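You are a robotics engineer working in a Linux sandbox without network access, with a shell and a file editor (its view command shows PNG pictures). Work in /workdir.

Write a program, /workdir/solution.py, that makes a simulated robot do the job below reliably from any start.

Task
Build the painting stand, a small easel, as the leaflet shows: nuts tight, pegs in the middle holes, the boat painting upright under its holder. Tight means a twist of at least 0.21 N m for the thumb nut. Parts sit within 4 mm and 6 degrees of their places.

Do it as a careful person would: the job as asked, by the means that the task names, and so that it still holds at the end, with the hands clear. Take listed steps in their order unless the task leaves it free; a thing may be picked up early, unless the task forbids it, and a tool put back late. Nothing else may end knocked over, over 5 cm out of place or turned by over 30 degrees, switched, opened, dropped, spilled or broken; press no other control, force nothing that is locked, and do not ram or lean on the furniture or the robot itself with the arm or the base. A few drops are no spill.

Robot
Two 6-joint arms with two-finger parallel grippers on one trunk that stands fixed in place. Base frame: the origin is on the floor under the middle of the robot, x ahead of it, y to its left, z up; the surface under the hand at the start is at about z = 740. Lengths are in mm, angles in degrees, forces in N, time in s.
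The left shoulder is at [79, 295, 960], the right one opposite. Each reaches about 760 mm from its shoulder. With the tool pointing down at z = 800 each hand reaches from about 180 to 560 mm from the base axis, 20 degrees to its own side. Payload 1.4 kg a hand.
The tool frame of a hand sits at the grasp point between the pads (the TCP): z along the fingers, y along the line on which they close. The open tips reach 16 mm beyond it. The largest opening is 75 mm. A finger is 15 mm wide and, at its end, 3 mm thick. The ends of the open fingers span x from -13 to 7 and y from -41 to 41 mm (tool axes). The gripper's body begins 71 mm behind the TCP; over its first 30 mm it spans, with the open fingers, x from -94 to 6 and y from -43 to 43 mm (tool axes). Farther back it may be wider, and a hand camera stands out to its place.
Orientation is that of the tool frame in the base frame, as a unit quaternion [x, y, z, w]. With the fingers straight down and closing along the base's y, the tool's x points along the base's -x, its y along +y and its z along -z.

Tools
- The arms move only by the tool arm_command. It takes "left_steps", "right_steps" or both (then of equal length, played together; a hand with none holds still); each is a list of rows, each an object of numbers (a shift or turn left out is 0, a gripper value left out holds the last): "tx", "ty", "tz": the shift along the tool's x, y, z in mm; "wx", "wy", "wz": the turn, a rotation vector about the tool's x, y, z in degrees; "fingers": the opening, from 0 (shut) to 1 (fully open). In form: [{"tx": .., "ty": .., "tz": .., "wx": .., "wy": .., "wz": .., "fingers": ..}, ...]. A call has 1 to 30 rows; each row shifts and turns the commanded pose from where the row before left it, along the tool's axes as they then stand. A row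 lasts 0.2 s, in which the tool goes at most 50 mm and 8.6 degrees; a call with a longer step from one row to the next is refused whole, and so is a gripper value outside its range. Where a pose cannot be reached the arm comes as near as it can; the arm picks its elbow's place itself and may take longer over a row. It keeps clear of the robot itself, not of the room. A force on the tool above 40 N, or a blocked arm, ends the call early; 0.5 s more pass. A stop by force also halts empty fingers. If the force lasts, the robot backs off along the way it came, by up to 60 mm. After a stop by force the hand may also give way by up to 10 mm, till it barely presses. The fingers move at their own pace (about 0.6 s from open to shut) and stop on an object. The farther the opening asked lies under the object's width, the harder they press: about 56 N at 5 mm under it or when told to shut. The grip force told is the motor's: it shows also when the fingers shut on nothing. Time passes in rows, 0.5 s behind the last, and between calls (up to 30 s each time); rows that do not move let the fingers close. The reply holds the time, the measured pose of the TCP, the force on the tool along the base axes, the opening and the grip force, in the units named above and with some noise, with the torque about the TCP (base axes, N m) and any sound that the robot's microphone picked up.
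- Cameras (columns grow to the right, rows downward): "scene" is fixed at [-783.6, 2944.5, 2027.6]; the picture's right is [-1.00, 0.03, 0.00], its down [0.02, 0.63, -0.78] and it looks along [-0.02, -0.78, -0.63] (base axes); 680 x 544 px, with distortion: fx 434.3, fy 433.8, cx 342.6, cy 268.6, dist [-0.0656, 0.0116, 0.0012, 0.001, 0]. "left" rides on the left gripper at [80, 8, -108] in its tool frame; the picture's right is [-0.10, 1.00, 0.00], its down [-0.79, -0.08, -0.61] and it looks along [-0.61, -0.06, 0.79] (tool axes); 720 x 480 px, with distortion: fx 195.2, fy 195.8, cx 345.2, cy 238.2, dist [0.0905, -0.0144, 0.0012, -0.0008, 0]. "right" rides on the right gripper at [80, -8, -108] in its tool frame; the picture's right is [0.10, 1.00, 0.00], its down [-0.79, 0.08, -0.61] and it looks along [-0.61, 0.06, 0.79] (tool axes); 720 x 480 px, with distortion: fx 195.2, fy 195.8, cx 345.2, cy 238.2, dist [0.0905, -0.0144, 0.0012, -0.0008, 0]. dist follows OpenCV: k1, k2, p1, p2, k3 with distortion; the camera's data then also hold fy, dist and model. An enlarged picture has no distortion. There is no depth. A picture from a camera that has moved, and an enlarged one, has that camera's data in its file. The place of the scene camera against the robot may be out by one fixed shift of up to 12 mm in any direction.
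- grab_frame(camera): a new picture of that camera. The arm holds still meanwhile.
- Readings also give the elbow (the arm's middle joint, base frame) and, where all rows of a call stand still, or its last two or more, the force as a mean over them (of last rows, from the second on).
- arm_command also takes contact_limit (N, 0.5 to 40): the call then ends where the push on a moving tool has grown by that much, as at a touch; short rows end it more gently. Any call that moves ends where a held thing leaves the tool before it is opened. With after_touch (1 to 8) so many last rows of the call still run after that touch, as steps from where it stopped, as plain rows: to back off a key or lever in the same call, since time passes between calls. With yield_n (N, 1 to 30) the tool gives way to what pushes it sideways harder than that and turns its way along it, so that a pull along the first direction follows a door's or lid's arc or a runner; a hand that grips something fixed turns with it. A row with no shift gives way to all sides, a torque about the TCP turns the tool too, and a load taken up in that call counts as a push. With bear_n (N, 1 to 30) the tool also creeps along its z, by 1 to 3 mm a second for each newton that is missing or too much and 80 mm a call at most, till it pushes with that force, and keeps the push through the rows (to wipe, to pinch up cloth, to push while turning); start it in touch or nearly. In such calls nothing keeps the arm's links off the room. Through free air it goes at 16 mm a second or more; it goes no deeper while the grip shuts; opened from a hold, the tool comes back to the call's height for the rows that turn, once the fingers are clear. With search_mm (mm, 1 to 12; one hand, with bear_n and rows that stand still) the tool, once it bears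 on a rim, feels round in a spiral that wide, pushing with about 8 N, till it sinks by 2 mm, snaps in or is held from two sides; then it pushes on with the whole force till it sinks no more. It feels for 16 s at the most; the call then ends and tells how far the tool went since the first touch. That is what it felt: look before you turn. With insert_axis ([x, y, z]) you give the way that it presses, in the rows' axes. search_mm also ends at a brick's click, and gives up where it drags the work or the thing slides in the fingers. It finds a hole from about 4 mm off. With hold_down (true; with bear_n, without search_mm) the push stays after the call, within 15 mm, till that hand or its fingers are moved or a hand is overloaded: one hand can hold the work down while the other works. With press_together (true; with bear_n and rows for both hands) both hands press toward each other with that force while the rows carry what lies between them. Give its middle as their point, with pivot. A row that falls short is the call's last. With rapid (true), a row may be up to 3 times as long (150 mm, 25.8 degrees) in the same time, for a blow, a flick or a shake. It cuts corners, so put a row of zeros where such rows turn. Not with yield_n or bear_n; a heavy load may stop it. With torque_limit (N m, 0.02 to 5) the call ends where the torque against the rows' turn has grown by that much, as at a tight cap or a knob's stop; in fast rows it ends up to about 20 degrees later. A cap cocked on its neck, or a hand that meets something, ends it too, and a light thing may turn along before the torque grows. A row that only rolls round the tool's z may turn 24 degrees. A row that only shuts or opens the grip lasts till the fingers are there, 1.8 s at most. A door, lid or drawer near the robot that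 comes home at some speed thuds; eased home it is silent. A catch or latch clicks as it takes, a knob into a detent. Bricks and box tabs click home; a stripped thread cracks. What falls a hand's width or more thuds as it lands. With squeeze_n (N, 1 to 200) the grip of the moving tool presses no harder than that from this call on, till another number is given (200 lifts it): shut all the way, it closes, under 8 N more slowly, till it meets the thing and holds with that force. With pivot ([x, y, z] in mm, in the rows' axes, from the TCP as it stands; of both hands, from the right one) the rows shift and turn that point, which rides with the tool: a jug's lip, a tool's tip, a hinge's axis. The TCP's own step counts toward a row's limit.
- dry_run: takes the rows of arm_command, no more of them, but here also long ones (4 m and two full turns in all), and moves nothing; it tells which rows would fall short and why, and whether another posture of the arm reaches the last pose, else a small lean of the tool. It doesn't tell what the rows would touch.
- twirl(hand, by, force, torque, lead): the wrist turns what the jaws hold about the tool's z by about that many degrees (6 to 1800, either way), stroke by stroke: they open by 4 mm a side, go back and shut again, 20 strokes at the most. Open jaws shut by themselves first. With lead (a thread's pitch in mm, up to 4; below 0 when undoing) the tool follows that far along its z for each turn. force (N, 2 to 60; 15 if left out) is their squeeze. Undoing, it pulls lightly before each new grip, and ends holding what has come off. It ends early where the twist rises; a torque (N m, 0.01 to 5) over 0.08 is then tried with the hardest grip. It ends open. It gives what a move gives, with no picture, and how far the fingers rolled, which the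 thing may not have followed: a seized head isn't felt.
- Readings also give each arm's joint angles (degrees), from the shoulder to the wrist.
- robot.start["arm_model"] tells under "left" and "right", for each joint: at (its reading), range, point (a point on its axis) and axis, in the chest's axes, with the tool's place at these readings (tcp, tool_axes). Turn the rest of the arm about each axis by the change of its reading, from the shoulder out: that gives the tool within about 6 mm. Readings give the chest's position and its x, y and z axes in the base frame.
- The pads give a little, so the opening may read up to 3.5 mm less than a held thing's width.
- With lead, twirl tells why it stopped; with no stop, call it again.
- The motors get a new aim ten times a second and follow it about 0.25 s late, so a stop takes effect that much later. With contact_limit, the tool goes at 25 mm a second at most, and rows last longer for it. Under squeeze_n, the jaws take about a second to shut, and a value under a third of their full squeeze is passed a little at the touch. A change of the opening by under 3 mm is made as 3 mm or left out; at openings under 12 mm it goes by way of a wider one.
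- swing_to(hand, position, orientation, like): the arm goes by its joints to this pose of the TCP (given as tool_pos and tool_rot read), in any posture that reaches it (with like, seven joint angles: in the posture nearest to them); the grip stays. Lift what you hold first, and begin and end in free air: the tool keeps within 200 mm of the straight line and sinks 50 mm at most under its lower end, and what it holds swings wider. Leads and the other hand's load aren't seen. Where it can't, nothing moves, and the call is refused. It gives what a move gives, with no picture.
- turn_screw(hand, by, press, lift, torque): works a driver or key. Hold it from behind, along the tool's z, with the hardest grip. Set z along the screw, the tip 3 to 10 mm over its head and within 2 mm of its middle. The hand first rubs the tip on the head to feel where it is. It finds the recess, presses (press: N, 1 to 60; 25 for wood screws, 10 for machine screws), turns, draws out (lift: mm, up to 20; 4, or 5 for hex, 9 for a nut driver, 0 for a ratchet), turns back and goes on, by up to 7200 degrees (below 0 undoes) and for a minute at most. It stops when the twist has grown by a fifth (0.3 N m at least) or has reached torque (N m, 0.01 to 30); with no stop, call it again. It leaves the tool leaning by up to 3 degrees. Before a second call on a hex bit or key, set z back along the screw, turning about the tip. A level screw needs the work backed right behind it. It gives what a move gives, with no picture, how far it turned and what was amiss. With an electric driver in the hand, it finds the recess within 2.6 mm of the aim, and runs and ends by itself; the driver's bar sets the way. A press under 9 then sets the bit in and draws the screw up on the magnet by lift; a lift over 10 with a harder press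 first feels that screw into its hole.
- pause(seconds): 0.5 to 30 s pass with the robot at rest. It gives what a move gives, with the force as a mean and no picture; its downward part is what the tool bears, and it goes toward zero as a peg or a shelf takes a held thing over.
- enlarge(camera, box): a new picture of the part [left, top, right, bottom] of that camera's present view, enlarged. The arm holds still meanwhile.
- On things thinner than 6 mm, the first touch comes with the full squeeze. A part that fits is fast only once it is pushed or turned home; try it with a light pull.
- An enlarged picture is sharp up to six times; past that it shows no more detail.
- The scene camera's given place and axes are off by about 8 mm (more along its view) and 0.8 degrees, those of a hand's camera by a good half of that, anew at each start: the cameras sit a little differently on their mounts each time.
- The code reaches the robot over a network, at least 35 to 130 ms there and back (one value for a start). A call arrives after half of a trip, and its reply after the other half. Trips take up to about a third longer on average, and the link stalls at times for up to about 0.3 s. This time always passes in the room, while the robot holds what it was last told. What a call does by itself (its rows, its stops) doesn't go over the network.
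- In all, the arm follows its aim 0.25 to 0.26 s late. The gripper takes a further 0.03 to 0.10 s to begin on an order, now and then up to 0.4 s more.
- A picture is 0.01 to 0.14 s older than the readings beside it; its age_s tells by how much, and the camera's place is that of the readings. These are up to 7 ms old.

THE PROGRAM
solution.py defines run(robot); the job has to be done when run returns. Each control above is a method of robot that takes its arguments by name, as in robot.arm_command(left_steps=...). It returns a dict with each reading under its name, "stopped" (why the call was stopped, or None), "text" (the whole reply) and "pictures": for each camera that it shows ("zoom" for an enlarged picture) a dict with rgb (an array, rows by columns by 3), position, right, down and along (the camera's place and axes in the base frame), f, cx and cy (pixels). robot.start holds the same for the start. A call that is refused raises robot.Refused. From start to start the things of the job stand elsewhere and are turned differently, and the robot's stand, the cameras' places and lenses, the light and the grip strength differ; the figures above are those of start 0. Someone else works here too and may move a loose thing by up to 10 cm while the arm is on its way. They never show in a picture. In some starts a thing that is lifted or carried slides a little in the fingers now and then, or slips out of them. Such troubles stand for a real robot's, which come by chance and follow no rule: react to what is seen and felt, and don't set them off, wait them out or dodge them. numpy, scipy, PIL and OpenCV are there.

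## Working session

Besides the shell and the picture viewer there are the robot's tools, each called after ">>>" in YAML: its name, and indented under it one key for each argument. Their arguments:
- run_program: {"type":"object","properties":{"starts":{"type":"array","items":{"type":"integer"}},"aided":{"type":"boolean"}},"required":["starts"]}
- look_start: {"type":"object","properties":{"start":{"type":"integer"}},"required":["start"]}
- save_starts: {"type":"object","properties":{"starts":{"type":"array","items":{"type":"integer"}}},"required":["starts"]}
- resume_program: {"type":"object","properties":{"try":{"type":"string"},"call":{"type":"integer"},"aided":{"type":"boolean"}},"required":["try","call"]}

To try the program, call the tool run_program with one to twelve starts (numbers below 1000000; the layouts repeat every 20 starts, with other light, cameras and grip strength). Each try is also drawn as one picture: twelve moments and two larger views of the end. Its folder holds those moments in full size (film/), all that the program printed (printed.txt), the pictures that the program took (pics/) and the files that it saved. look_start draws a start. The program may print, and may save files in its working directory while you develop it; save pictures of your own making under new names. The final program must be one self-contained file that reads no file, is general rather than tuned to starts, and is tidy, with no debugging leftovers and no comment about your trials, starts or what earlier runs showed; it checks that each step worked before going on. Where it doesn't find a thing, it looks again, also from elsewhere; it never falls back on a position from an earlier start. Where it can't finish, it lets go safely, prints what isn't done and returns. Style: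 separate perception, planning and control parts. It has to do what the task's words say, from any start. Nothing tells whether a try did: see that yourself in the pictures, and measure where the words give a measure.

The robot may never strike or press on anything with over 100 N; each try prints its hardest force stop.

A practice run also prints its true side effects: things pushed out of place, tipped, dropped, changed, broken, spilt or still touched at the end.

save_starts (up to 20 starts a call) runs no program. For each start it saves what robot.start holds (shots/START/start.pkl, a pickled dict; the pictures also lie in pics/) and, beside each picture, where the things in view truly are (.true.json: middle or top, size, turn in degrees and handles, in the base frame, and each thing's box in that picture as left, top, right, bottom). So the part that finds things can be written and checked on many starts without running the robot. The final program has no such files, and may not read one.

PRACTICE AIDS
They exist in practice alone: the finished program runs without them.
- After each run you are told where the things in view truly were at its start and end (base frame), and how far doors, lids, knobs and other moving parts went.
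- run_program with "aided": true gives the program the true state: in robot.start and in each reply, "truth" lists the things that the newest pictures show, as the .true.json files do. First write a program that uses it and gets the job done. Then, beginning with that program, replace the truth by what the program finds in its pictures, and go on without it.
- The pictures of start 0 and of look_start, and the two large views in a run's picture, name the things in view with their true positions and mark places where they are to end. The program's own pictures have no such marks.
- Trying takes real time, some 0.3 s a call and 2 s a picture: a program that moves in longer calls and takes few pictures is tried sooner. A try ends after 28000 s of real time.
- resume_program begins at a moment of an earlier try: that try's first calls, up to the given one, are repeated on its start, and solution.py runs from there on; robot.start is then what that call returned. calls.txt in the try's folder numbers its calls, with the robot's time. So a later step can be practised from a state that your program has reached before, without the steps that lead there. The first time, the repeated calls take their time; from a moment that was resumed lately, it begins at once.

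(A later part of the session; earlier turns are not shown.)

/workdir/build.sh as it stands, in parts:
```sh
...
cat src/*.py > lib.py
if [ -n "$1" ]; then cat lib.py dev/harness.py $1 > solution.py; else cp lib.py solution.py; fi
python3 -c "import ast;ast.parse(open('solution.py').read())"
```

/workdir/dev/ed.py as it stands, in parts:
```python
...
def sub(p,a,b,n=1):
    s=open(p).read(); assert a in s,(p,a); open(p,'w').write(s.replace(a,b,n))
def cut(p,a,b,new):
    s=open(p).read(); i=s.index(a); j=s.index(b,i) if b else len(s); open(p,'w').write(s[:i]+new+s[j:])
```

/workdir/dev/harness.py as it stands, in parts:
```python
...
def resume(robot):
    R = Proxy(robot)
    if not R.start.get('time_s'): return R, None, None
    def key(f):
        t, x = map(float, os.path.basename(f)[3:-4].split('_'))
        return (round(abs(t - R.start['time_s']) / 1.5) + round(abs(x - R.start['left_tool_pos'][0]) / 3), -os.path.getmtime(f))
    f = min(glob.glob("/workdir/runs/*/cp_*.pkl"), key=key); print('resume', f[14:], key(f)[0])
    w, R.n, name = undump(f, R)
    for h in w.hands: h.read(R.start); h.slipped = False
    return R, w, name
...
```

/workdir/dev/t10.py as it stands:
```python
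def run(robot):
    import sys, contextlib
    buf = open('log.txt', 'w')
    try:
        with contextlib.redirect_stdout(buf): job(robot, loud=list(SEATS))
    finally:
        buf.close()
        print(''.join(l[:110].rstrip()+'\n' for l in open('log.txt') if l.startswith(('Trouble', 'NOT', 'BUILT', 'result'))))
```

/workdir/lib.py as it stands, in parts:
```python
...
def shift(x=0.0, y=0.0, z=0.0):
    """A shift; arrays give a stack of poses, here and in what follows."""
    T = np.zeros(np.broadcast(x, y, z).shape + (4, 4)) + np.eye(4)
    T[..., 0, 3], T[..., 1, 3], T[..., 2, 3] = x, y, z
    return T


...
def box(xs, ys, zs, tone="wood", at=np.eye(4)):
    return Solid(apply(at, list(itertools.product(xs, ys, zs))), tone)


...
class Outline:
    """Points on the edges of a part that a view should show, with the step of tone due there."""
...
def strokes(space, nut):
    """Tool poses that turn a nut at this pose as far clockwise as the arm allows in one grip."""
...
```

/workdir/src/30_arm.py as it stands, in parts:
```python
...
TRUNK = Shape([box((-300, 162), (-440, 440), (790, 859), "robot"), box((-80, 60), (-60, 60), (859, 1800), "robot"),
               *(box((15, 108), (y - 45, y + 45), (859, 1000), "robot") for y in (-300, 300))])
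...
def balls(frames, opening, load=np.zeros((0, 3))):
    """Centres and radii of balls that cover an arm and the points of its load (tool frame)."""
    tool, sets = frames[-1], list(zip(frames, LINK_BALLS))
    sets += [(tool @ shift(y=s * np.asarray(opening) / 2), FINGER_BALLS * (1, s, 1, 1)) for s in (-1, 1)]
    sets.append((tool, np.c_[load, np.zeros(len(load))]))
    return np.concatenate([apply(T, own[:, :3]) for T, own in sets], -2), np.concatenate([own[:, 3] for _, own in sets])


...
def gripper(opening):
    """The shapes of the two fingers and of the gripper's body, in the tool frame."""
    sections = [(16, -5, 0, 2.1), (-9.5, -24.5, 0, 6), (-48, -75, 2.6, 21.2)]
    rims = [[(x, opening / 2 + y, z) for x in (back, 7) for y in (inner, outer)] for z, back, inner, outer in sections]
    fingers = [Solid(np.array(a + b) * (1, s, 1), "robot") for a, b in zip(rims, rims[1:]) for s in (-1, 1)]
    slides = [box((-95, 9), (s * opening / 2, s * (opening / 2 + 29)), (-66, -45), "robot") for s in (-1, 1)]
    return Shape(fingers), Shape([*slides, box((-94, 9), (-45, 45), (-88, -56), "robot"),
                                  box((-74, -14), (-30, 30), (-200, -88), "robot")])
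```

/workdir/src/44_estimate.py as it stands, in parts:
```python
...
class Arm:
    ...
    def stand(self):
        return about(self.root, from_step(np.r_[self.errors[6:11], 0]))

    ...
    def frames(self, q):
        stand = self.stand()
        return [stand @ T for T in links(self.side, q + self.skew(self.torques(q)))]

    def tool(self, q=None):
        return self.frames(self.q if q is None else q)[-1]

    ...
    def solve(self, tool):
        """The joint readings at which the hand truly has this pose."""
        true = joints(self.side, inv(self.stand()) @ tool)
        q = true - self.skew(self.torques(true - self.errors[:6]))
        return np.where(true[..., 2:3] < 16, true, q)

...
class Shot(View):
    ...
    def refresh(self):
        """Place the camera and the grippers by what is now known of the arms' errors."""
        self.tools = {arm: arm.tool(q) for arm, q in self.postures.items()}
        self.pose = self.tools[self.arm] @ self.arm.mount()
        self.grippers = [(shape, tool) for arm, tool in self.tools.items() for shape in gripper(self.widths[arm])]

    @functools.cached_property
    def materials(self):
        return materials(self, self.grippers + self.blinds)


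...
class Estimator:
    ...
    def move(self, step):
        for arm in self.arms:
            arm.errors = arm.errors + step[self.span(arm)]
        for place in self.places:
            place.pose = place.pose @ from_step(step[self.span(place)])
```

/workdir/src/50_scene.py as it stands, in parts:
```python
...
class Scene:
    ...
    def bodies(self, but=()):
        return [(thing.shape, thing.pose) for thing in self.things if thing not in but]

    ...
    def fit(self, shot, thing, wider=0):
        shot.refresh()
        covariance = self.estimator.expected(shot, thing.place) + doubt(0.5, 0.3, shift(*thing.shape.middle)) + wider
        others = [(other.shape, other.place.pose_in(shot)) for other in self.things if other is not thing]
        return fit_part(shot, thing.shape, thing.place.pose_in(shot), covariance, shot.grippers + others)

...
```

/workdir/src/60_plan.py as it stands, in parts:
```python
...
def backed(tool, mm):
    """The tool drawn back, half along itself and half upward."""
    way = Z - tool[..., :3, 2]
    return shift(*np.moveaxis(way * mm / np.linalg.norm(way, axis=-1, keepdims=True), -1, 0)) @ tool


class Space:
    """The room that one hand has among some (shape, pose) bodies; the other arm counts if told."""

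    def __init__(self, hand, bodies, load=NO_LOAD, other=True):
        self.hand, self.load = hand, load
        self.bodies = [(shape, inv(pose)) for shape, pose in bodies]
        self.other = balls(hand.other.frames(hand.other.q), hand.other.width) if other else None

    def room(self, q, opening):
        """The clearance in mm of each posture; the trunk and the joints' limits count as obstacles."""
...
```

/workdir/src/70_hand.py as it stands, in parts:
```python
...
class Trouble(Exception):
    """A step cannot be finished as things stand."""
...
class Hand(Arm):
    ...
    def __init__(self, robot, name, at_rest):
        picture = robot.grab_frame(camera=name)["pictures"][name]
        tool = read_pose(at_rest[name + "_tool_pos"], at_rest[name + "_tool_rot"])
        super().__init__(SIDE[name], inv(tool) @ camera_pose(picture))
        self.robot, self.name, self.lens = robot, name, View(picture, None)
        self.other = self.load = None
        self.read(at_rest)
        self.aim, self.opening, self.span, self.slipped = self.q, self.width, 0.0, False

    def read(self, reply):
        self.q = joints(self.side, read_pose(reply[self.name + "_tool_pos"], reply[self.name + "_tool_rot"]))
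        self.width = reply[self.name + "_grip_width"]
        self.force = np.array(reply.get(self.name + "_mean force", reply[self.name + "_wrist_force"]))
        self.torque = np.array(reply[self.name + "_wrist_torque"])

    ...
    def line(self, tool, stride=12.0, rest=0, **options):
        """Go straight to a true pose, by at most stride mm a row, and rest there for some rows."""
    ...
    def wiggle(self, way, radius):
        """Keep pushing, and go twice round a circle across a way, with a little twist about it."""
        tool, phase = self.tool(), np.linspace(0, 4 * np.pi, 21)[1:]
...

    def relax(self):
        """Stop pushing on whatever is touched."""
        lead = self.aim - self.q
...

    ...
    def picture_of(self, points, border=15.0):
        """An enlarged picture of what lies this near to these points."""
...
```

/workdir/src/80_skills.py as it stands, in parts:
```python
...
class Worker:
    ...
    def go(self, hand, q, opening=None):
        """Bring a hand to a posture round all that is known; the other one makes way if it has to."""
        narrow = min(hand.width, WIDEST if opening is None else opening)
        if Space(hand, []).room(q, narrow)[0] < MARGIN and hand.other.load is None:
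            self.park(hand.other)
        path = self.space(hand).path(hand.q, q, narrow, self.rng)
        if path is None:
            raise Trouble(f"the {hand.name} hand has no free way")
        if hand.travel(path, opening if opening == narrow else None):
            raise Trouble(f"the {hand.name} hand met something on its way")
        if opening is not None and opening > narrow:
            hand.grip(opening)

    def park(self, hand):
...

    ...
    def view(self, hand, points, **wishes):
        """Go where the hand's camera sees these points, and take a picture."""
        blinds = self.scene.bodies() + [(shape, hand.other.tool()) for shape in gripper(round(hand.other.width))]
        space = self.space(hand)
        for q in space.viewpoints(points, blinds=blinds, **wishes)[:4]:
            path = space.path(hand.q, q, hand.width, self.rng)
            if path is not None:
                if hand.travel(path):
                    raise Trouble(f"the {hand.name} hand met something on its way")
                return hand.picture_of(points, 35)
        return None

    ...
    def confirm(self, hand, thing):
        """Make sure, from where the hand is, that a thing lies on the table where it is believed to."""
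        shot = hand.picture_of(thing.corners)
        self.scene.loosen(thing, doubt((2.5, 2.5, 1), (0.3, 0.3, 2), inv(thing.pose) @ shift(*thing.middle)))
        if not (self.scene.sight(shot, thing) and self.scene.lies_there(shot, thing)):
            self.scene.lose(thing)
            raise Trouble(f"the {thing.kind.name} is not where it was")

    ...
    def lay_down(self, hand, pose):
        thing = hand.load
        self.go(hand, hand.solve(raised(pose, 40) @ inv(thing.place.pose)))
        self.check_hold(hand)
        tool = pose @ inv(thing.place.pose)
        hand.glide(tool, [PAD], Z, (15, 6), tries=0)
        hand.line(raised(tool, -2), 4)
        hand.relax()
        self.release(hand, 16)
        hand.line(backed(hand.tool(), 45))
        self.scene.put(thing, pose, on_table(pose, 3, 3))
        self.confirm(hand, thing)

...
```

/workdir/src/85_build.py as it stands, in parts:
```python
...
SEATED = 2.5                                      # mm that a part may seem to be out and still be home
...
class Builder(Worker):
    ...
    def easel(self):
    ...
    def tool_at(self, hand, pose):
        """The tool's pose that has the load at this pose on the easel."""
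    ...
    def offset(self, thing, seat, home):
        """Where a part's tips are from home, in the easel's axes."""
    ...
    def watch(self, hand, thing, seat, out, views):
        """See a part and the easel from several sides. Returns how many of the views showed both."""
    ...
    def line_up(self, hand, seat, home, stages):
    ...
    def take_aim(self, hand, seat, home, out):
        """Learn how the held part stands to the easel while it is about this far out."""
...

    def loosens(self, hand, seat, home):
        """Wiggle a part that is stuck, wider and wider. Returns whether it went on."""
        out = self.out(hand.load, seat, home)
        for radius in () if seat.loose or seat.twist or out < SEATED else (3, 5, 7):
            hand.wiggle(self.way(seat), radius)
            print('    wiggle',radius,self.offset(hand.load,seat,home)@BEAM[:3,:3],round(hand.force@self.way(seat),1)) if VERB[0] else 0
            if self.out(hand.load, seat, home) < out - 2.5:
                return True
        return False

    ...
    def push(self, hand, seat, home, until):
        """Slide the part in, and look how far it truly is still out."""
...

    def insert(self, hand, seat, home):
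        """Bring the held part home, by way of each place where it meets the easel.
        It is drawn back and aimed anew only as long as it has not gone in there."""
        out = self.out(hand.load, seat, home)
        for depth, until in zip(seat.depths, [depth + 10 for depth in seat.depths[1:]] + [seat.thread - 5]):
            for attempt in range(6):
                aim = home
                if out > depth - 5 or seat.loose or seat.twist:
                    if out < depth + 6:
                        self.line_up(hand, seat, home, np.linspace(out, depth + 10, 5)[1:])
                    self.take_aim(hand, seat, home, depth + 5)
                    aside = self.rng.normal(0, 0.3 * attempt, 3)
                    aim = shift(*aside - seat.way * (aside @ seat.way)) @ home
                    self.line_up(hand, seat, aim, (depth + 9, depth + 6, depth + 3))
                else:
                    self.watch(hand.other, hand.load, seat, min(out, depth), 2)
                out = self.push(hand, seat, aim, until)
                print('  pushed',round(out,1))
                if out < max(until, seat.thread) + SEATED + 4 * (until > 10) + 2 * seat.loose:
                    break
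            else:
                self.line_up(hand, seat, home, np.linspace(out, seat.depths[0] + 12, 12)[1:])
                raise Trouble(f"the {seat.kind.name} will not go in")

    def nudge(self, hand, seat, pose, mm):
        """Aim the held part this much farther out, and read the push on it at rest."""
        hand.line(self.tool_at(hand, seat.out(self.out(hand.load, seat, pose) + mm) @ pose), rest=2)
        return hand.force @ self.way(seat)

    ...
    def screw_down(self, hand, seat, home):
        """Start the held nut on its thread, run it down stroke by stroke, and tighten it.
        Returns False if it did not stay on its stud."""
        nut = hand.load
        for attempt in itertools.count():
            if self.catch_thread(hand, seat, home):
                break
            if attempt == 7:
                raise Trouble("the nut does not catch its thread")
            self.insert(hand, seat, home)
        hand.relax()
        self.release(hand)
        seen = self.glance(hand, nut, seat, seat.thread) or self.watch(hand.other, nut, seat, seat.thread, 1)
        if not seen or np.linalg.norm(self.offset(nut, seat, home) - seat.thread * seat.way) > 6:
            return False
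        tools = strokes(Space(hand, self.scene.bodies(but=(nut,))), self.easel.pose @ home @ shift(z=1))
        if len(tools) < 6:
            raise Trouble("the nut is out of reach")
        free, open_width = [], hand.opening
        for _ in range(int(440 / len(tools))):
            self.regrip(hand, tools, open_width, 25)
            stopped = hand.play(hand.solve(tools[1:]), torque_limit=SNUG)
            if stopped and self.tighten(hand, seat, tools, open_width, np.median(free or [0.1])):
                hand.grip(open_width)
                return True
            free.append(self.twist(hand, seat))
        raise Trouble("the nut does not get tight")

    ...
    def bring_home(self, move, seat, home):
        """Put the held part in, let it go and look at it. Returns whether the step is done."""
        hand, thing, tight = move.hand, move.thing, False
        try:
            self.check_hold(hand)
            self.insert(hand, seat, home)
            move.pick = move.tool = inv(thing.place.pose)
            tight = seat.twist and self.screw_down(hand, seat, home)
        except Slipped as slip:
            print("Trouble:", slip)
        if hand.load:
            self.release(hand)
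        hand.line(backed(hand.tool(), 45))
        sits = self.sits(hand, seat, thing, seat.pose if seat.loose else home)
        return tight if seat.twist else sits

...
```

```bash
cd /workdir && cat > dev/e1.py <<'E'
exec(open('dev/ed.py').read())
sub('src/30_arm.py','box((-94, 9), (-45, 45), (-88, -56), "robot")','box((-94, 9), (-45, 45), (-88, -66), "robot")')
sub('src/44_estimate.py','''        """Place the camera and the grippers by what is now known of the arms' errors."""''','''        """Place the camera and the robot's own parts by what is now known of the arms' errors."""''')
sub('src/44_estimate.py','''        self.grippers = [(shape, tool) for arm, tool in self.tools.items() for shape in gripper(self.widths[arm])]
''','''        self.robot = [(shape, tool) for arm, tool in self.tools.items() for shape in gripper(self.widths[arm])]
        self.robot.append((TRUNK, self.arm.stand()))
''')
sub('src/44_estimate.py','self.grippers + self.blinds','self.robot + self.blinds')
sub('src/50_scene.py','shot.grippers + others','shot.robot + others')
sub('dev/harness.py','shot.grippers +','shot.robot +')
sub('src/60_plan.py','''the other arm counts if told."""''','''the other arm counts if told,
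    both where it is and where it is bound for."""''')
sub('src/60_plan.py','''        self.other = balls(hand.other.frames(hand.other.q), hand.other.width) if other else None
''','''        centres, radii = balls(hand.other.frames(np.array([hand.other.q, *hand.other.bound])), hand.other.width)
        self.other = (np.vstack(centres), np.tile(radii, len(centres))) if other else None
''')
sub('src/70_hand.py','''        self.other = self.load = None
''','''        self.other, self.load, self.bound = None, None, ()
''')
sub('src/80_skills.py','''        blinds = self.scene.bodies() + [(shape''','''        blinds = [*self.scene.bodies(), (TRUNK, hand.stand())] + [(shape''')
sub('src/80_skills.py','''        """Make sure, from where the hand is, that a thing lies on the table where it is believed to."""
        shot = hand.picture_of(thing.corners)
''','''        """Make sure that a thing lies on the table where it is believed to, unless the robot itself hides it."""
        shot = hand.picture_of(thing.corners)
        if len(Outline(shot, thing.shape, thing.pose, shot.robot).pixels) < 30:
            return
''')
sub('src/80_skills.py','''            hand.relax()
            if hand.holds:''','''            hand.relax()
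            hand.bound = ()
            if hand.holds:''')
cut('src/85_build.py','    def loosens(','            hand.wiggle(','''    def loosens(self, hand, seat, home):
        """Wiggle a part that is stuck; wider and wider if it is well inside. Returns whether it went on."""
        out = self.out(hand.load, seat, home)
        radii = (3, 5, 7) if out < seat.depths[0] - 6 else (2.5,)
        for radius in () if seat.loose or seat.twist or out < SEATED else radii:
''')
cut('src/85_build.py','    def insert(','    def nudge(','''    def insert(self, hand, seat, home):
        """Bring the held part home, by way of each place where it meets the easel.
        It is drawn back and aimed anew only as long as it has not gone in there."""
        out, astray = self.out(hand.load, seat, home), False
        for depth, until in zip(seat.depths, [depth + 10 for depth in seat.depths[1:]] + [seat.thread - 5]):
            for attempt in range(6):
                aim = home
                if out > depth - 5 or astray or seat.loose or seat.twist:
                    if out < depth + 6:
                        self.line_up(hand, seat, home, np.linspace(out, depth + 10, 5)[1:])
                    self.take_aim(hand, seat, home, depth + 5)
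                    aside = self.rng.normal(0, 0.3 * attempt, 3)
                    aim = shift(*aside - seat.way * (aside @ seat.way)) @ home
                    self.line_up(hand, seat, aim, (depth + 9, depth + 6, depth + 3))
                else:
                    self.watch(hand.other, hand.load, seat, min(out, depth), 2)
                out = self.push(hand, seat, aim, until)
                astray = until < 10 and np.linalg.norm(self.offset(hand.load, seat, home) - max(out, -2) * seat.way) > 6
                print('  pushed',round(out,1),'astray'*int(astray))
                if not astray and out < max(until, seat.thread) + SEATED + 4 * (until > 10) + 2 * seat.loose:
                    break
            else:
                self.line_up(hand, seat, home, np.linspace(out, seat.depths[0] + 12, 12)[1:])
                raise Trouble(f"the {seat.kind.name} will not go in")

''')
sub('src/85_build.py','''        tools = strokes(Space(''','''        self.park(hand.other)
        tools = strokes(Space(''')
sub('src/85_build.py','''        hand, thing, tight = move.hand, move.thing, False
        try:
''','''        hand, thing, tight = move.hand, move.thing, False
        tools = [self.tool_at(hand, seat.out(out) @ home) for out in (*np.arange(0, seat.depths[0], 60), seat.depths[0] + 12)]
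        hand.bound = hand.solve(np.array([*tools, backed(tools[0], 45)]))
        try:
''')
sub('src/85_build.py','''        hand.line(backed(hand.tool(), 45))
        sits =''','''        hand.line(backed(hand.tool(), 45))
        hand.bound = ()
        sits =''')
sub('dev/harness.py','h.slipped = False','h.slipped = False; h.bound = ()')
E
python3 dev/e1.py && grep -n "grippers" src/* ; ./build.sh dev/t10.py
```

```text
(no output)
```

>>> run_program:
  starts: [24,17,3,7]

```text
start 24: the program ran to its end; ended at 1753 s after 844 calls; force stops 0; side effects: none; picture: runs/040_start24/film.png
truly, at the start (base frame, mm): easel base middle [406.0, 44.0, 775.0], turned 98.0 degrees; easel upright middle [278.0, 350.0, 749.0], turned 1.0 degrees; ledge peg middle [298.0, -162.0, 758.0], turned -87.0 degrees; easel upright middle [323.0, 343.0, 749.0], turned 2.0 degrees; ledge peg middle [301.0, -223.0, 758.0], turned -87.0 degrees; easel mast middle [204.0, 387.0, 746.0], turned 3.0 degrees; cross rail middle [375.0, 340.0, 747.0], turned -92.0 degrees; canvas ledge middle [460.0, 343.0, 755.0], turned -93.0 degrees; canvas holder middle [256.0, -371.0, 751.0], turned 89.0 degrees; boat painting middle [498.0, -240.0, 836.0], turned -101.0 degrees; thumb nut middle [218.0, 152.0, 747.0], turned -11.0 degrees; thumb nut middle [401.0, -287.0, 747.0], turned -65.0 degrees; peg rest middle [295.0, -192.0, 749.0], turned -87.0 degrees; slotted rest middle [498.0, -240.0, 755.0], turned -101.0 degrees; leaflet middle [690.0, 331.0, 873.0], turned -81.0 degrees
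truly, at the end (base frame, mm): easel base middle [369.0, 49.0, 775.0], turned -97.0 degrees; easel upright middle [357.0, -50.0, 871.0], turned 83.0 degrees; ledge peg middle [348.0, 152.0, 845.0], turned -90.0 degrees; easel upright middle [382.0, 148.0, 871.0], turned 83.0 degrees; ledge peg middle [302.0, -218.0, 760.0], turned -83.0 degrees; easel mast middle [377.0, 48.0, 920.0], turned -97.0 degrees; cross rail middle [383.0, 47.0, 962.0], turned -97.0 degrees; canvas ledge middle [460.0, 343.0, 755.0], turned -93.0 degrees; canvas holder middle [256.0, -371.0, 751.0], turned 89.0 degrees; boat painting middle [498.0, -240.0, 836.0], turned -101.0 degrees; thumb nut middle [397.0, 146.0, 976.0], turned 72.0 degrees; thumb nut middle [372.0, -51.0, 976.0], turned -23.0 degrees; peg rest middle [289.0, -189.0, 749.0], turned -86.0 degrees; slotted rest middle [498.0, -240.0, 755.0], turned -101.0 degrees; leaflet middle [690.0, 331.0, 873.0], turned -81.0 degrees
result upright [0.3 0.7 0.8] [ 0.1 -0.1 -0.1]
result upright [-1.1  1.1  0.6] [-0.7 -0.1  0.5]
result rail [-0.4  0.2  1. ] [0.2 0.3 0.4]
result nut [ 0.1 -0.   0.1] [-0.6 -0.1 -0.4]
result nut [-2.2  1.2 -0.8] [-0.7 -0.1  0.2]
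result mast [0.4 0.5 0.1] [ 0. -0. -0.]
result peg [1.4 1.4 0.9] [2.3 0.8 0.1]
Trouble: the peg is not where it was
Trouble: the peg is not to be found
Trouble: the peg is not to be found
Trouble: the peg is not to be found
NOT DONE right peg

start 17: the program ran to its end; ended at 2000 s after 1191 calls; force stops 0; side effects: none; picture: runs/040_start17/film.png
truly, at the start (base frame, mm): easel base middle [306.0, -144.0, 775.0], turned 169.0 degrees; easel upright middle [263.0, 207.0, 749.0], turned -7.0 degrees; ledge peg middle [350.0, -319.0, 758.0], turned -83.0 degrees; easel upright middle [324.0, 158.0, 749.0], turned 2.0 degrees; ledge peg middle [358.0, -380.0, 758.0], turned -83.0 degrees; easel mast middle [186.0, 227.0, 746.0], turned 0.0 degrees; cross rail middle [381.0, 254.0, 747.0], turned 85.0 degrees; canvas ledge middle [481.0, 212.0, 755.0], turned -96.0 degrees; canvas holder middle [281.0, -539.0, 751.0], turned -119.0 degrees; boat painting middle [489.0, -398.0, 836.0], turned -85.0 degrees; thumb nut middle [241.0, -315.0, 747.0], turned -100.0 degrees; thumb nut middle [215.0, -385.0, 747.0], turned 55.0 degrees; peg rest middle [350.0, -350.0, 749.0], turned -83.0 degrees; slotted rest middle [489.0, -398.0, 755.0], turned -85.0 degrees; leaflet middle [648.0, 168.0, 873.0], turned -87.0 degrees
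truly, at the end (base frame, mm): easel base middle [353.0, -104.0, 775.0], turned -92.0 degrees; easel upright middle [356.0, -5.0, 871.0], turned 88.0 degrees; ledge peg middle [321.0, -3.0, 844.0], turned -88.0 degrees; easel upright middle [349.0, -204.0, 871.0], turned 88.0 degrees; ledge peg middle [315.0, -202.0, 844.0], turned -96.0 degrees; easel mast middle [360.0, -105.0, 920.0], turned 88.0 degrees; cross rail middle [366.0, -105.0, 962.0], turned 88.0 degrees; canvas ledge middle [317.0, -102.0, 857.0], turned -92.0 degrees; canvas holder middle [281.0, -539.0, 751.0], turned -119.0 degrees; boat painting middle [489.0, -398.0, 836.0], turned -85.0 degrees; thumb nut middle [371.0, -5.0, 976.0], turned 25.0 degrees; thumb nut middle [364.0, -205.0, 976.0], turned -18.0 degrees; peg rest middle [349.0, -350.0, 749.0], turned -82.0 degrees; slotted rest middle [489.0, -398.0, 755.0], turned -85.0 degrees
Trouble: the base is not where it was
result upright [ 0.2 -0.2  1.2] [-0.1 -0.   0.2]
Trouble: the upright has slipped out of the fingers
Trouble: the upright and its place cannot be seen together
result upright [ 0.6  2.9 -1.1] [-1.2  0.1  0.2]
result rail [-0.5 -0.3  0.7] [-0.3 -0.  -0. ]
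result nut [-1.  -0.4 -0.4] [-0.7  0.3  0.5]
result nut [-0.5  0.3  0.6] [ 0.9 -0.1 -0.3]
Trouble: no grasp brings the mast to its place
result mast [1.  2.2 0.8] [ 0.1  0.  -0.5]
result peg [1.1 2.  1. ] [2.8 0.8 0.2]
result peg [-2.1  2.6 -1.1] [ 2.6 -1.7 -0.1]
result ledge [ 1.1  0.1 -4.2] [ 5.9 -0.6 -0. ]
result ledge [ 0.5 -1.1 -2.4] [5.5 0.2 0.3]
result ledge [-0.1 -1.4 -3.1] [ 3.3 -0.2  0.4]
result ledge [ 0.9 -0.7 -4.1] [ 5.7 -0.6  0. ]
result ledge [ 1.3  1.  -4.4] [ 5.6 -0.4  0.5]
Trouble: the ledge does not sit in its place
Trouble: no grasp brings the ledge to its place
Trouble: no grasp brings the ledge to its place
Trouble: no grasp brings the ledge to its place
NOT DONE ledge

start 3: the program ran to its end; ended at 1663 s after 937 calls; force stops 0; side effects: none; picture: runs/040_start3/film.png
truly, at the start (base frame, mm): easel base middle [413.0, 52.0, 775.0], turned -91.0 degrees; easel upright middle [325.0, 309.0, 749.0], turned -5.0 degrees; ledge peg middle [446.0, -153.0, 758.0], turned -121.0 degrees; easel upright middle [392.0, 344.0, 749.0], turned -5.0 degrees; ledge peg middle [414.0, -205.0, 758.0], turned -121.0 degrees; easel mast middle [242.0, 322.0, 746.0], turned -5.0 degrees; cross rail middle [464.0, 332.0, 747.0], turned -100.0 degrees; canvas ledge middle [556.0, 336.0, 755.0], turned -88.0 degrees; canvas holder middle [328.0, -379.0, 751.0], turned -25.0 degrees; boat painting middle [564.0, -225.0, 836.0], turned -88.0 degrees; thumb nut middle [277.0, -128.0, 747.0], turned 91.0 degrees; thumb nut middle [486.0, -305.0, 747.0], turned 173.0 degrees; peg rest middle [426.0, -176.0, 749.0], turned -121.0 degrees; slotted rest middle [564.0, -225.0, 755.0], turned -88.0 degrees
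truly, at the end (base frame, mm): easel base middle [377.0, 76.0, 775.0], turned -97.0 degrees; easel upright middle [390.0, 176.0, 871.0], turned 83.0 degrees; ledge peg middle [331.0, -18.0, 845.0], turned -100.0 degrees; easel upright middle [364.0, -23.0, 871.0], turned 82.0 degrees; ledge peg middle [356.0, 181.0, 844.0], turned -96.0 degrees; easel mast middle [385.0, 75.0, 920.0], turned -97.0 degrees; cross rail middle [391.0, 74.0, 962.0], turned 83.0 degrees; canvas ledge middle [408.0, 301.0, 755.0], turned 0.0 degrees; canvas holder middle [328.0, -379.0, 751.0], turned -25.0 degrees; boat painting middle [564.0, -225.0, 836.0], turned -88.0 degrees; thumb nut middle [405.0, 174.0, 976.0], turned 165.0 degrees; thumb nut middle [380.0, -25.0, 976.0], turned 154.0 degrees; peg rest middle [425.0, -176.0, 749.0], turned -122.0 degrees; slotted rest middle [564.0, -225.0, 755.0], turned -88.0 degrees
Trouble: the grip on the upright is amiss
result upright [ 0.3 -0.8  1.1] [-0.3  0.1  0.6]
Trouble: the upright is not where it was
result upright [0.1 0.9 0.1] [ 0.3  0.1 -0. ]
result rail [ 0.6 -0.2  0.1] [-0.1 -0.5 -0.1]
result nut [-0.1 -0.4 -0.2] [-0.3  0.2 -0.5]
result nut [-0.3 -0.6  0.3] [ 0.5 -0.4  0.4]
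result mast [0.9 0.5 0.1] [ 0.2 -0.  -0.2]
result peg [ 2.2  2.1 -0.3] [0.2 0.1 0.2]
result peg [-1.4  2.6 -0.4] [ 3.5 -0.4  0.1]
Trouble: the ledge and its place cannot be seen together
Trouble: the ledge and its place cannot be seen together
Trouble: the ledge and its place cannot be seen together
Trouble: the ledge and its place cannot be seen together
NOT DONE ledge

start 7: the program ran to its end; ended at 1645 s after 898 calls; force stops 0; side effects: none; picture: runs/040_start7/film.png
truly, at the start (base frame, mm): easel base middle [308.0, -38.0, 775.0], turned 78.0 degrees; easel upright middle [275.0, 268.0, 749.0], turned -3.0 degrees; ledge peg middle [318.0, -265.0, 758.0], turned -74.0 degrees; easel upright middle [361.0, 325.0, 749.0], turned 8.0 degrees; ledge peg middle [335.0, -324.0, 758.0], turned -74.0 degrees; easel mast middle [220.0, 314.0, 746.0], turned 0.0 degrees; cross rail middle [523.0, 155.0, 747.0], turned -81.0 degrees; canvas ledge middle [429.0, 284.0, 755.0], turned -90.0 degrees; canvas holder middle [409.0, -427.0, 751.0], turned -64.0 degrees; boat painting middle [548.0, -203.0, 836.0], turned -118.0 degrees; thumb nut middle [232.0, -259.0, 747.0], turned -56.0 degrees; thumb nut middle [256.0, -399.0, 747.0], turned -107.0 degrees; peg rest middle [323.0, -296.0, 749.0], turned -74.0 degrees; slotted rest middle [548.0, -203.0, 755.0], turned -118.0 degrees
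truly, at the end (base frame, mm): easel base middle [357.0, -15.0, 775.0], turned -83.0 degrees; easel upright middle [345.0, 84.0, 871.0], turned 97.0 degrees; ledge peg middle [311.0, 81.0, 844.0], turned -85.0 degrees; easel upright middle [369.0, -115.0, 871.0], turned 97.0 degrees; ledge peg middle [335.0, -118.0, 844.0], turned -88.0 degrees; easel mast middle [365.0, -14.0, 920.0], turned -83.0 degrees; cross rail middle [371.0, -14.0, 962.0], turned -83.0 degrees; canvas ledge middle [411.0, 215.0, 755.0], turned -1.0 degrees; canvas holder middle [409.0, -427.0, 751.0], turned -64.0 degrees; boat painting middle [548.0, -203.0, 836.0], turned -118.0 degrees; thumb nut middle [361.0, 86.0, 976.0], turned 14.0 degrees; thumb nut middle [384.0, -113.0, 976.0], turned -136.0 degrees; peg rest middle [323.0, -296.0, 749.0], turned -73.0 degrees; slotted rest middle [548.0, -203.0, 755.0], turned -118.0 degrees
result upright [0.  0.3 1. ] [-0.1  0.   0.2]
result upright [-0.1  0.2  0.9] [-0.7  0.1  0.3]
result rail [ 1.8 -0.6 -0.9] [ 0.3  0.3 -0.1]
result nut [-0.1  0.3 -0.5] [-0.9 -0.3  1.2]
result nut [-0.5  0.3 -0.3] [ 0.5 -0.5 -0.2]
result mast [-1.3 -0.5  1. ] [-0.6  0.1 -0.5]
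result peg [-2.8  2.6 -0.6] [-0.4 -0.8 -0.1]
result peg [2.9 2.  0.1] [ 2.  -1.   0.4]
Trouble: the ledge and its place cannot be seen together
Trouble: the ledge and its place cannot be seen together
Trouble: the ledge and its place cannot be seen together
Trouble: the ledge and its place cannot be seen together
NOT DONE ledge
```

```bash
cd /workdir; ls; wc -l src/*; ls runs | tail -8; cat build.sh; cat dev/t10.py; cat dev/harness.py 2>/dev/null | head -150
```

```text
build.sh
dev
lib.py
mont.py
pics
runs
shots
solution.py
src
start0
tl.py
v
   180 src/10_geometry.py
    88 src/20_kit.py
    86 src/30_arm.py
   135 src/40_view.py
    94 src/42_fit.py
   174 src/44_estimate.py
   116 src/46_find.py
   237 src/50_scene.py
   150 src/60_plan.py
   217 src/62_grasp.py
    40 src/64_steps.py
    71 src/66_spots.py
   169 src/70_hand.py
   214 src/80_skills.py
   306 src/85_build.py
    28 src/90_job.py
  2305 total
037_start17
037_start4
038_start4
039_start4
040_start17
040_start24
040_start3
040_start7
#!/bin/bash
cd /workdir
cat src/*.py > lib.py
if [ -n "$1" ]; then cat lib.py dev/harness.py $1 > solution.py; else cp lib.py solution.py; fi
python3 -c "import ast;ast.parse(open('solution.py').read())"
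def run(robot):
    import sys, contextlib
    buf = open('log.txt', 'w')
    try:
        with contextlib.redirect_stdout(buf): job(robot, loud=list(SEATS))
    finally:
        buf.close()
        print(''.join(l[:110].rstrip()+'\n' for l in open('log.txt') if l.startswith(('Trouble', 'NOT', 'BUILT', 'result'))))


# ---------------------------------------------------------------- dev harness
import pickle, glob, time, os, io
np.set_printoptions(precision=1, suppress=True, linewidth=170)
_G = globals()
class Proxy:
    def __init__(s, robot):
        s._r, s.n, s.start, s.Refused, s.t, s.truth, s.last = robot, 0, robot.start, robot.Refused, robot.start.get('time_s'), None, None
    def __getattr__(s, name):
        def call(**k):
            s.n += 1
            r = getattr(s._r, name)(**k); s.last = r
            s.t = r.get('time_s', s.t)
            if r.get('truth'): s.truth = r['truth']
            if r.get('stopped'): print(f'  [{s.n}] stopped:', str(r['stopped'])[:160])
            return r
        return call
def _ids():
    d = {id(v): ('g', k) for k, v in _G.items() if (isinstance(v, type) and v.__module__ == Proxy.__module__) or isinstance(v, Shape)}
    d.update({id(v): ('k', k) for k, v in KINDS.items()}); d.update({id(v): ('s', k) for k, v in SEATS.items()})
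    return d
def dump(obj, f):
    ids = _ids()
    class P(pickle.Pickler):
        def persistent_id(s, o): return ('r', 0) if type(o) is Proxy else ids.get(id(o))
    with open(f, 'wb') as h: P(h).dump(obj)
def undump(f, robot=None):
    class U(pickle.Unpickler):
        def persistent_load(s, p): return robot if p[0] == 'r' else {'g': _G, 'k': KINDS, 's': SEATS}[p[0]][p[1]]
    with open(f, 'rb') as h: return U(h).load()
def cp(w, name):
    r = w.robot.pause(seconds=0.5)
    dump((w, w.robot.n, name), f"cp_{r['time_s']:.1f}_{r['left_tool_pos'][0]:.1f}.pkl"); print(f'CP {name} call={w.robot.n} t={r["time_s"]:.0f}')
def resume(robot):
    R = Proxy(robot)
    if not R.start.get('time_s'): return R, None, None
    def key(f):
        t, x = map(float, os.path.basename(f)[3:-4].split('_'))
        return (round(abs(t - R.start['time_s']) / 1.5) + round(abs(x - R.start['left_tool_pos'][0]) / 3), -os.path.getmtime(f))
    f = min(glob.glob("/workdir/runs/*/cp_*.pkl"), key=key); print('resume', f[14:], key(f)[0])
    w, R.n, name = undump(f, R)
    for h in w.hands: h.read(R.start); h.slipped = False; h.bound = ()
    return R, w, name
def overlay(shot, items, f):
    im = np.ascontiguousarray(shot.rgb[..., ::-1]).copy()
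    for (shape, pose, others), c in zip(items, ((0, 255, 0), (255, 0, 255), (255, 255, 0))):
        o = Outline(shot, shape, pose, others)
        for p, t in zip(o.pixels, o.along):
            cv2.line(im, tuple(((p - t * 1.2) * 16).astype(int)), tuple(((p + t * 1.2) * 16).astype(int)), c, 1, cv2.LINE_AA, 4)
    cv2.imwrite(f, im)
VERB = [1]; _k = [0]
_fit = Scene.fit; _sight = Scene.sight; _upd = Estimator.update; LOG = []
def _f(s, shot, thing, *a):
    f = _fit(s, shot, thing, *a); _fs.append((thing, thing.place.pose_in(shot), f)); return f
_fs = []; _sur = [0]
def _u(e, shot, fits):
    _sur[0] = _upd(e, shot, fits); return _sur[0]
def _s(s, shot, *things, **k):
    _fs.clear(); _sur[0] = -1; shot.refresh(); cam = shot.pose; ok = _sight(s, shot, *things, **k)
    if VERB[0]:
        _k[0] += 1; o = f"  s{_k[0]} {shot.arm.name[0]}"; items = []
        for thing, before, f in _fs:
            d = to_step(inv(before @ shift(*thing.shape.middle)) @ f.pose @ shift(*thing.shape.middle))
            o += f" {thing.kind.name}{'*' if thing.place.carrier else ''} {f.found:.2f}/{f.count} {d}"
            items.append((thing.shape, shot.pose @ inv(cam) @ f.pose, shot.robot + [(o.shape, o.place.pose_in(shot)) for o in s.things if o is not thing]))
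        print(o, f'x{_sur[0]:.0f}', '' if ok else 'NO'); overlay(shot, items, f's{_k[0]}.jpg')
    return ok
Scene.fit, Scene.sight, Estimator.update = _f, _s, _u
_agree = Chart.score
def _sc(s, *a):
    v = _agree(s, *a)
    if VERB[0] and v < 0.75: print(f'  colours {v:.2f}')
    return v
Chart.score = _sc
def quiet(fn):
    def f(*a, **k):
        v = VERB[0]; VERB[0] = 0
        try: return fn(*a, **k)
        finally: VERB[0] = v
    return f
Worker.survey = quiet(Worker.survey)
_take = Worker.take
def _t(w, move):
    thing = move.thing; T = thing.pose @ move.pick
    print(f'[{w.robot.n}] take {thing.kind.name} {move.hand.name} m={move.merit:.1f} last={move.last} at {T[:3,3].round()} z={(T[:3,2]*10).round()} w={move.width} skew={gap(move.pick,move.tool)[1]:.0f}')
    _take(w, move)
    if VERB[0]: print('  width', move.hand.width)
Worker.take = _t
def _tell(cls, name):
    fn = getattr(cls, name)
    def f(w, *a, **k):
        print(f'[{w.robot.n}] {name}', *[x.kind.name + str(x.middle.round()) for x in a if isinstance(x, Thing)]); return fn(w, *a, **k)
    setattr(cls, name, f)
for _n in ('search', 'drag', 'put_away'): _tell(Worker, _n)
_play = Hand.play
def _p(h, *a, **k):
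    r = _play(h, *a, **k)
    with open('lead.txt', 'a') as f: print(h.side, *h.q.round(2), *(h.aim - h.q).round(2), *h.force, *h.torque, int('left_mean force' in h.robot.last), file=f)
    return r
Hand.play = _p
import traceback
def job(robot, skip=(), loud=(), until=None, verb=1):
    R, w, name = resume(robot)
    w = w or Builder(R)
    steps = [("survey", w.survey), ("base", w.set_up), *((n, functools.partial(w.fit, s)) for n, s in SEATS.items())]
    if name: steps = steps[[n for n, _ in steps].index(name) + 1:]
    for n, step in steps:
        if n in skip: continue
        VERB[0] = 2 if n in loud else verb
        if not persist(w, step, w.recover, 4 + 3 * (n in ("mast", "base"))): print('NOT DONE', n); break
        if n == 'survey': print([(t.kind.name, *t.middle[:2].round().astype(int).tolist()) for t in w.scene.things], 'lost', [t.kind.name for t in w.scene.lost]) if verb else 0
        cp(w, n)
        if n == until: return
    else: print('BUILT')
    persist(w, w.stand_back, lambda: None, 3)
```

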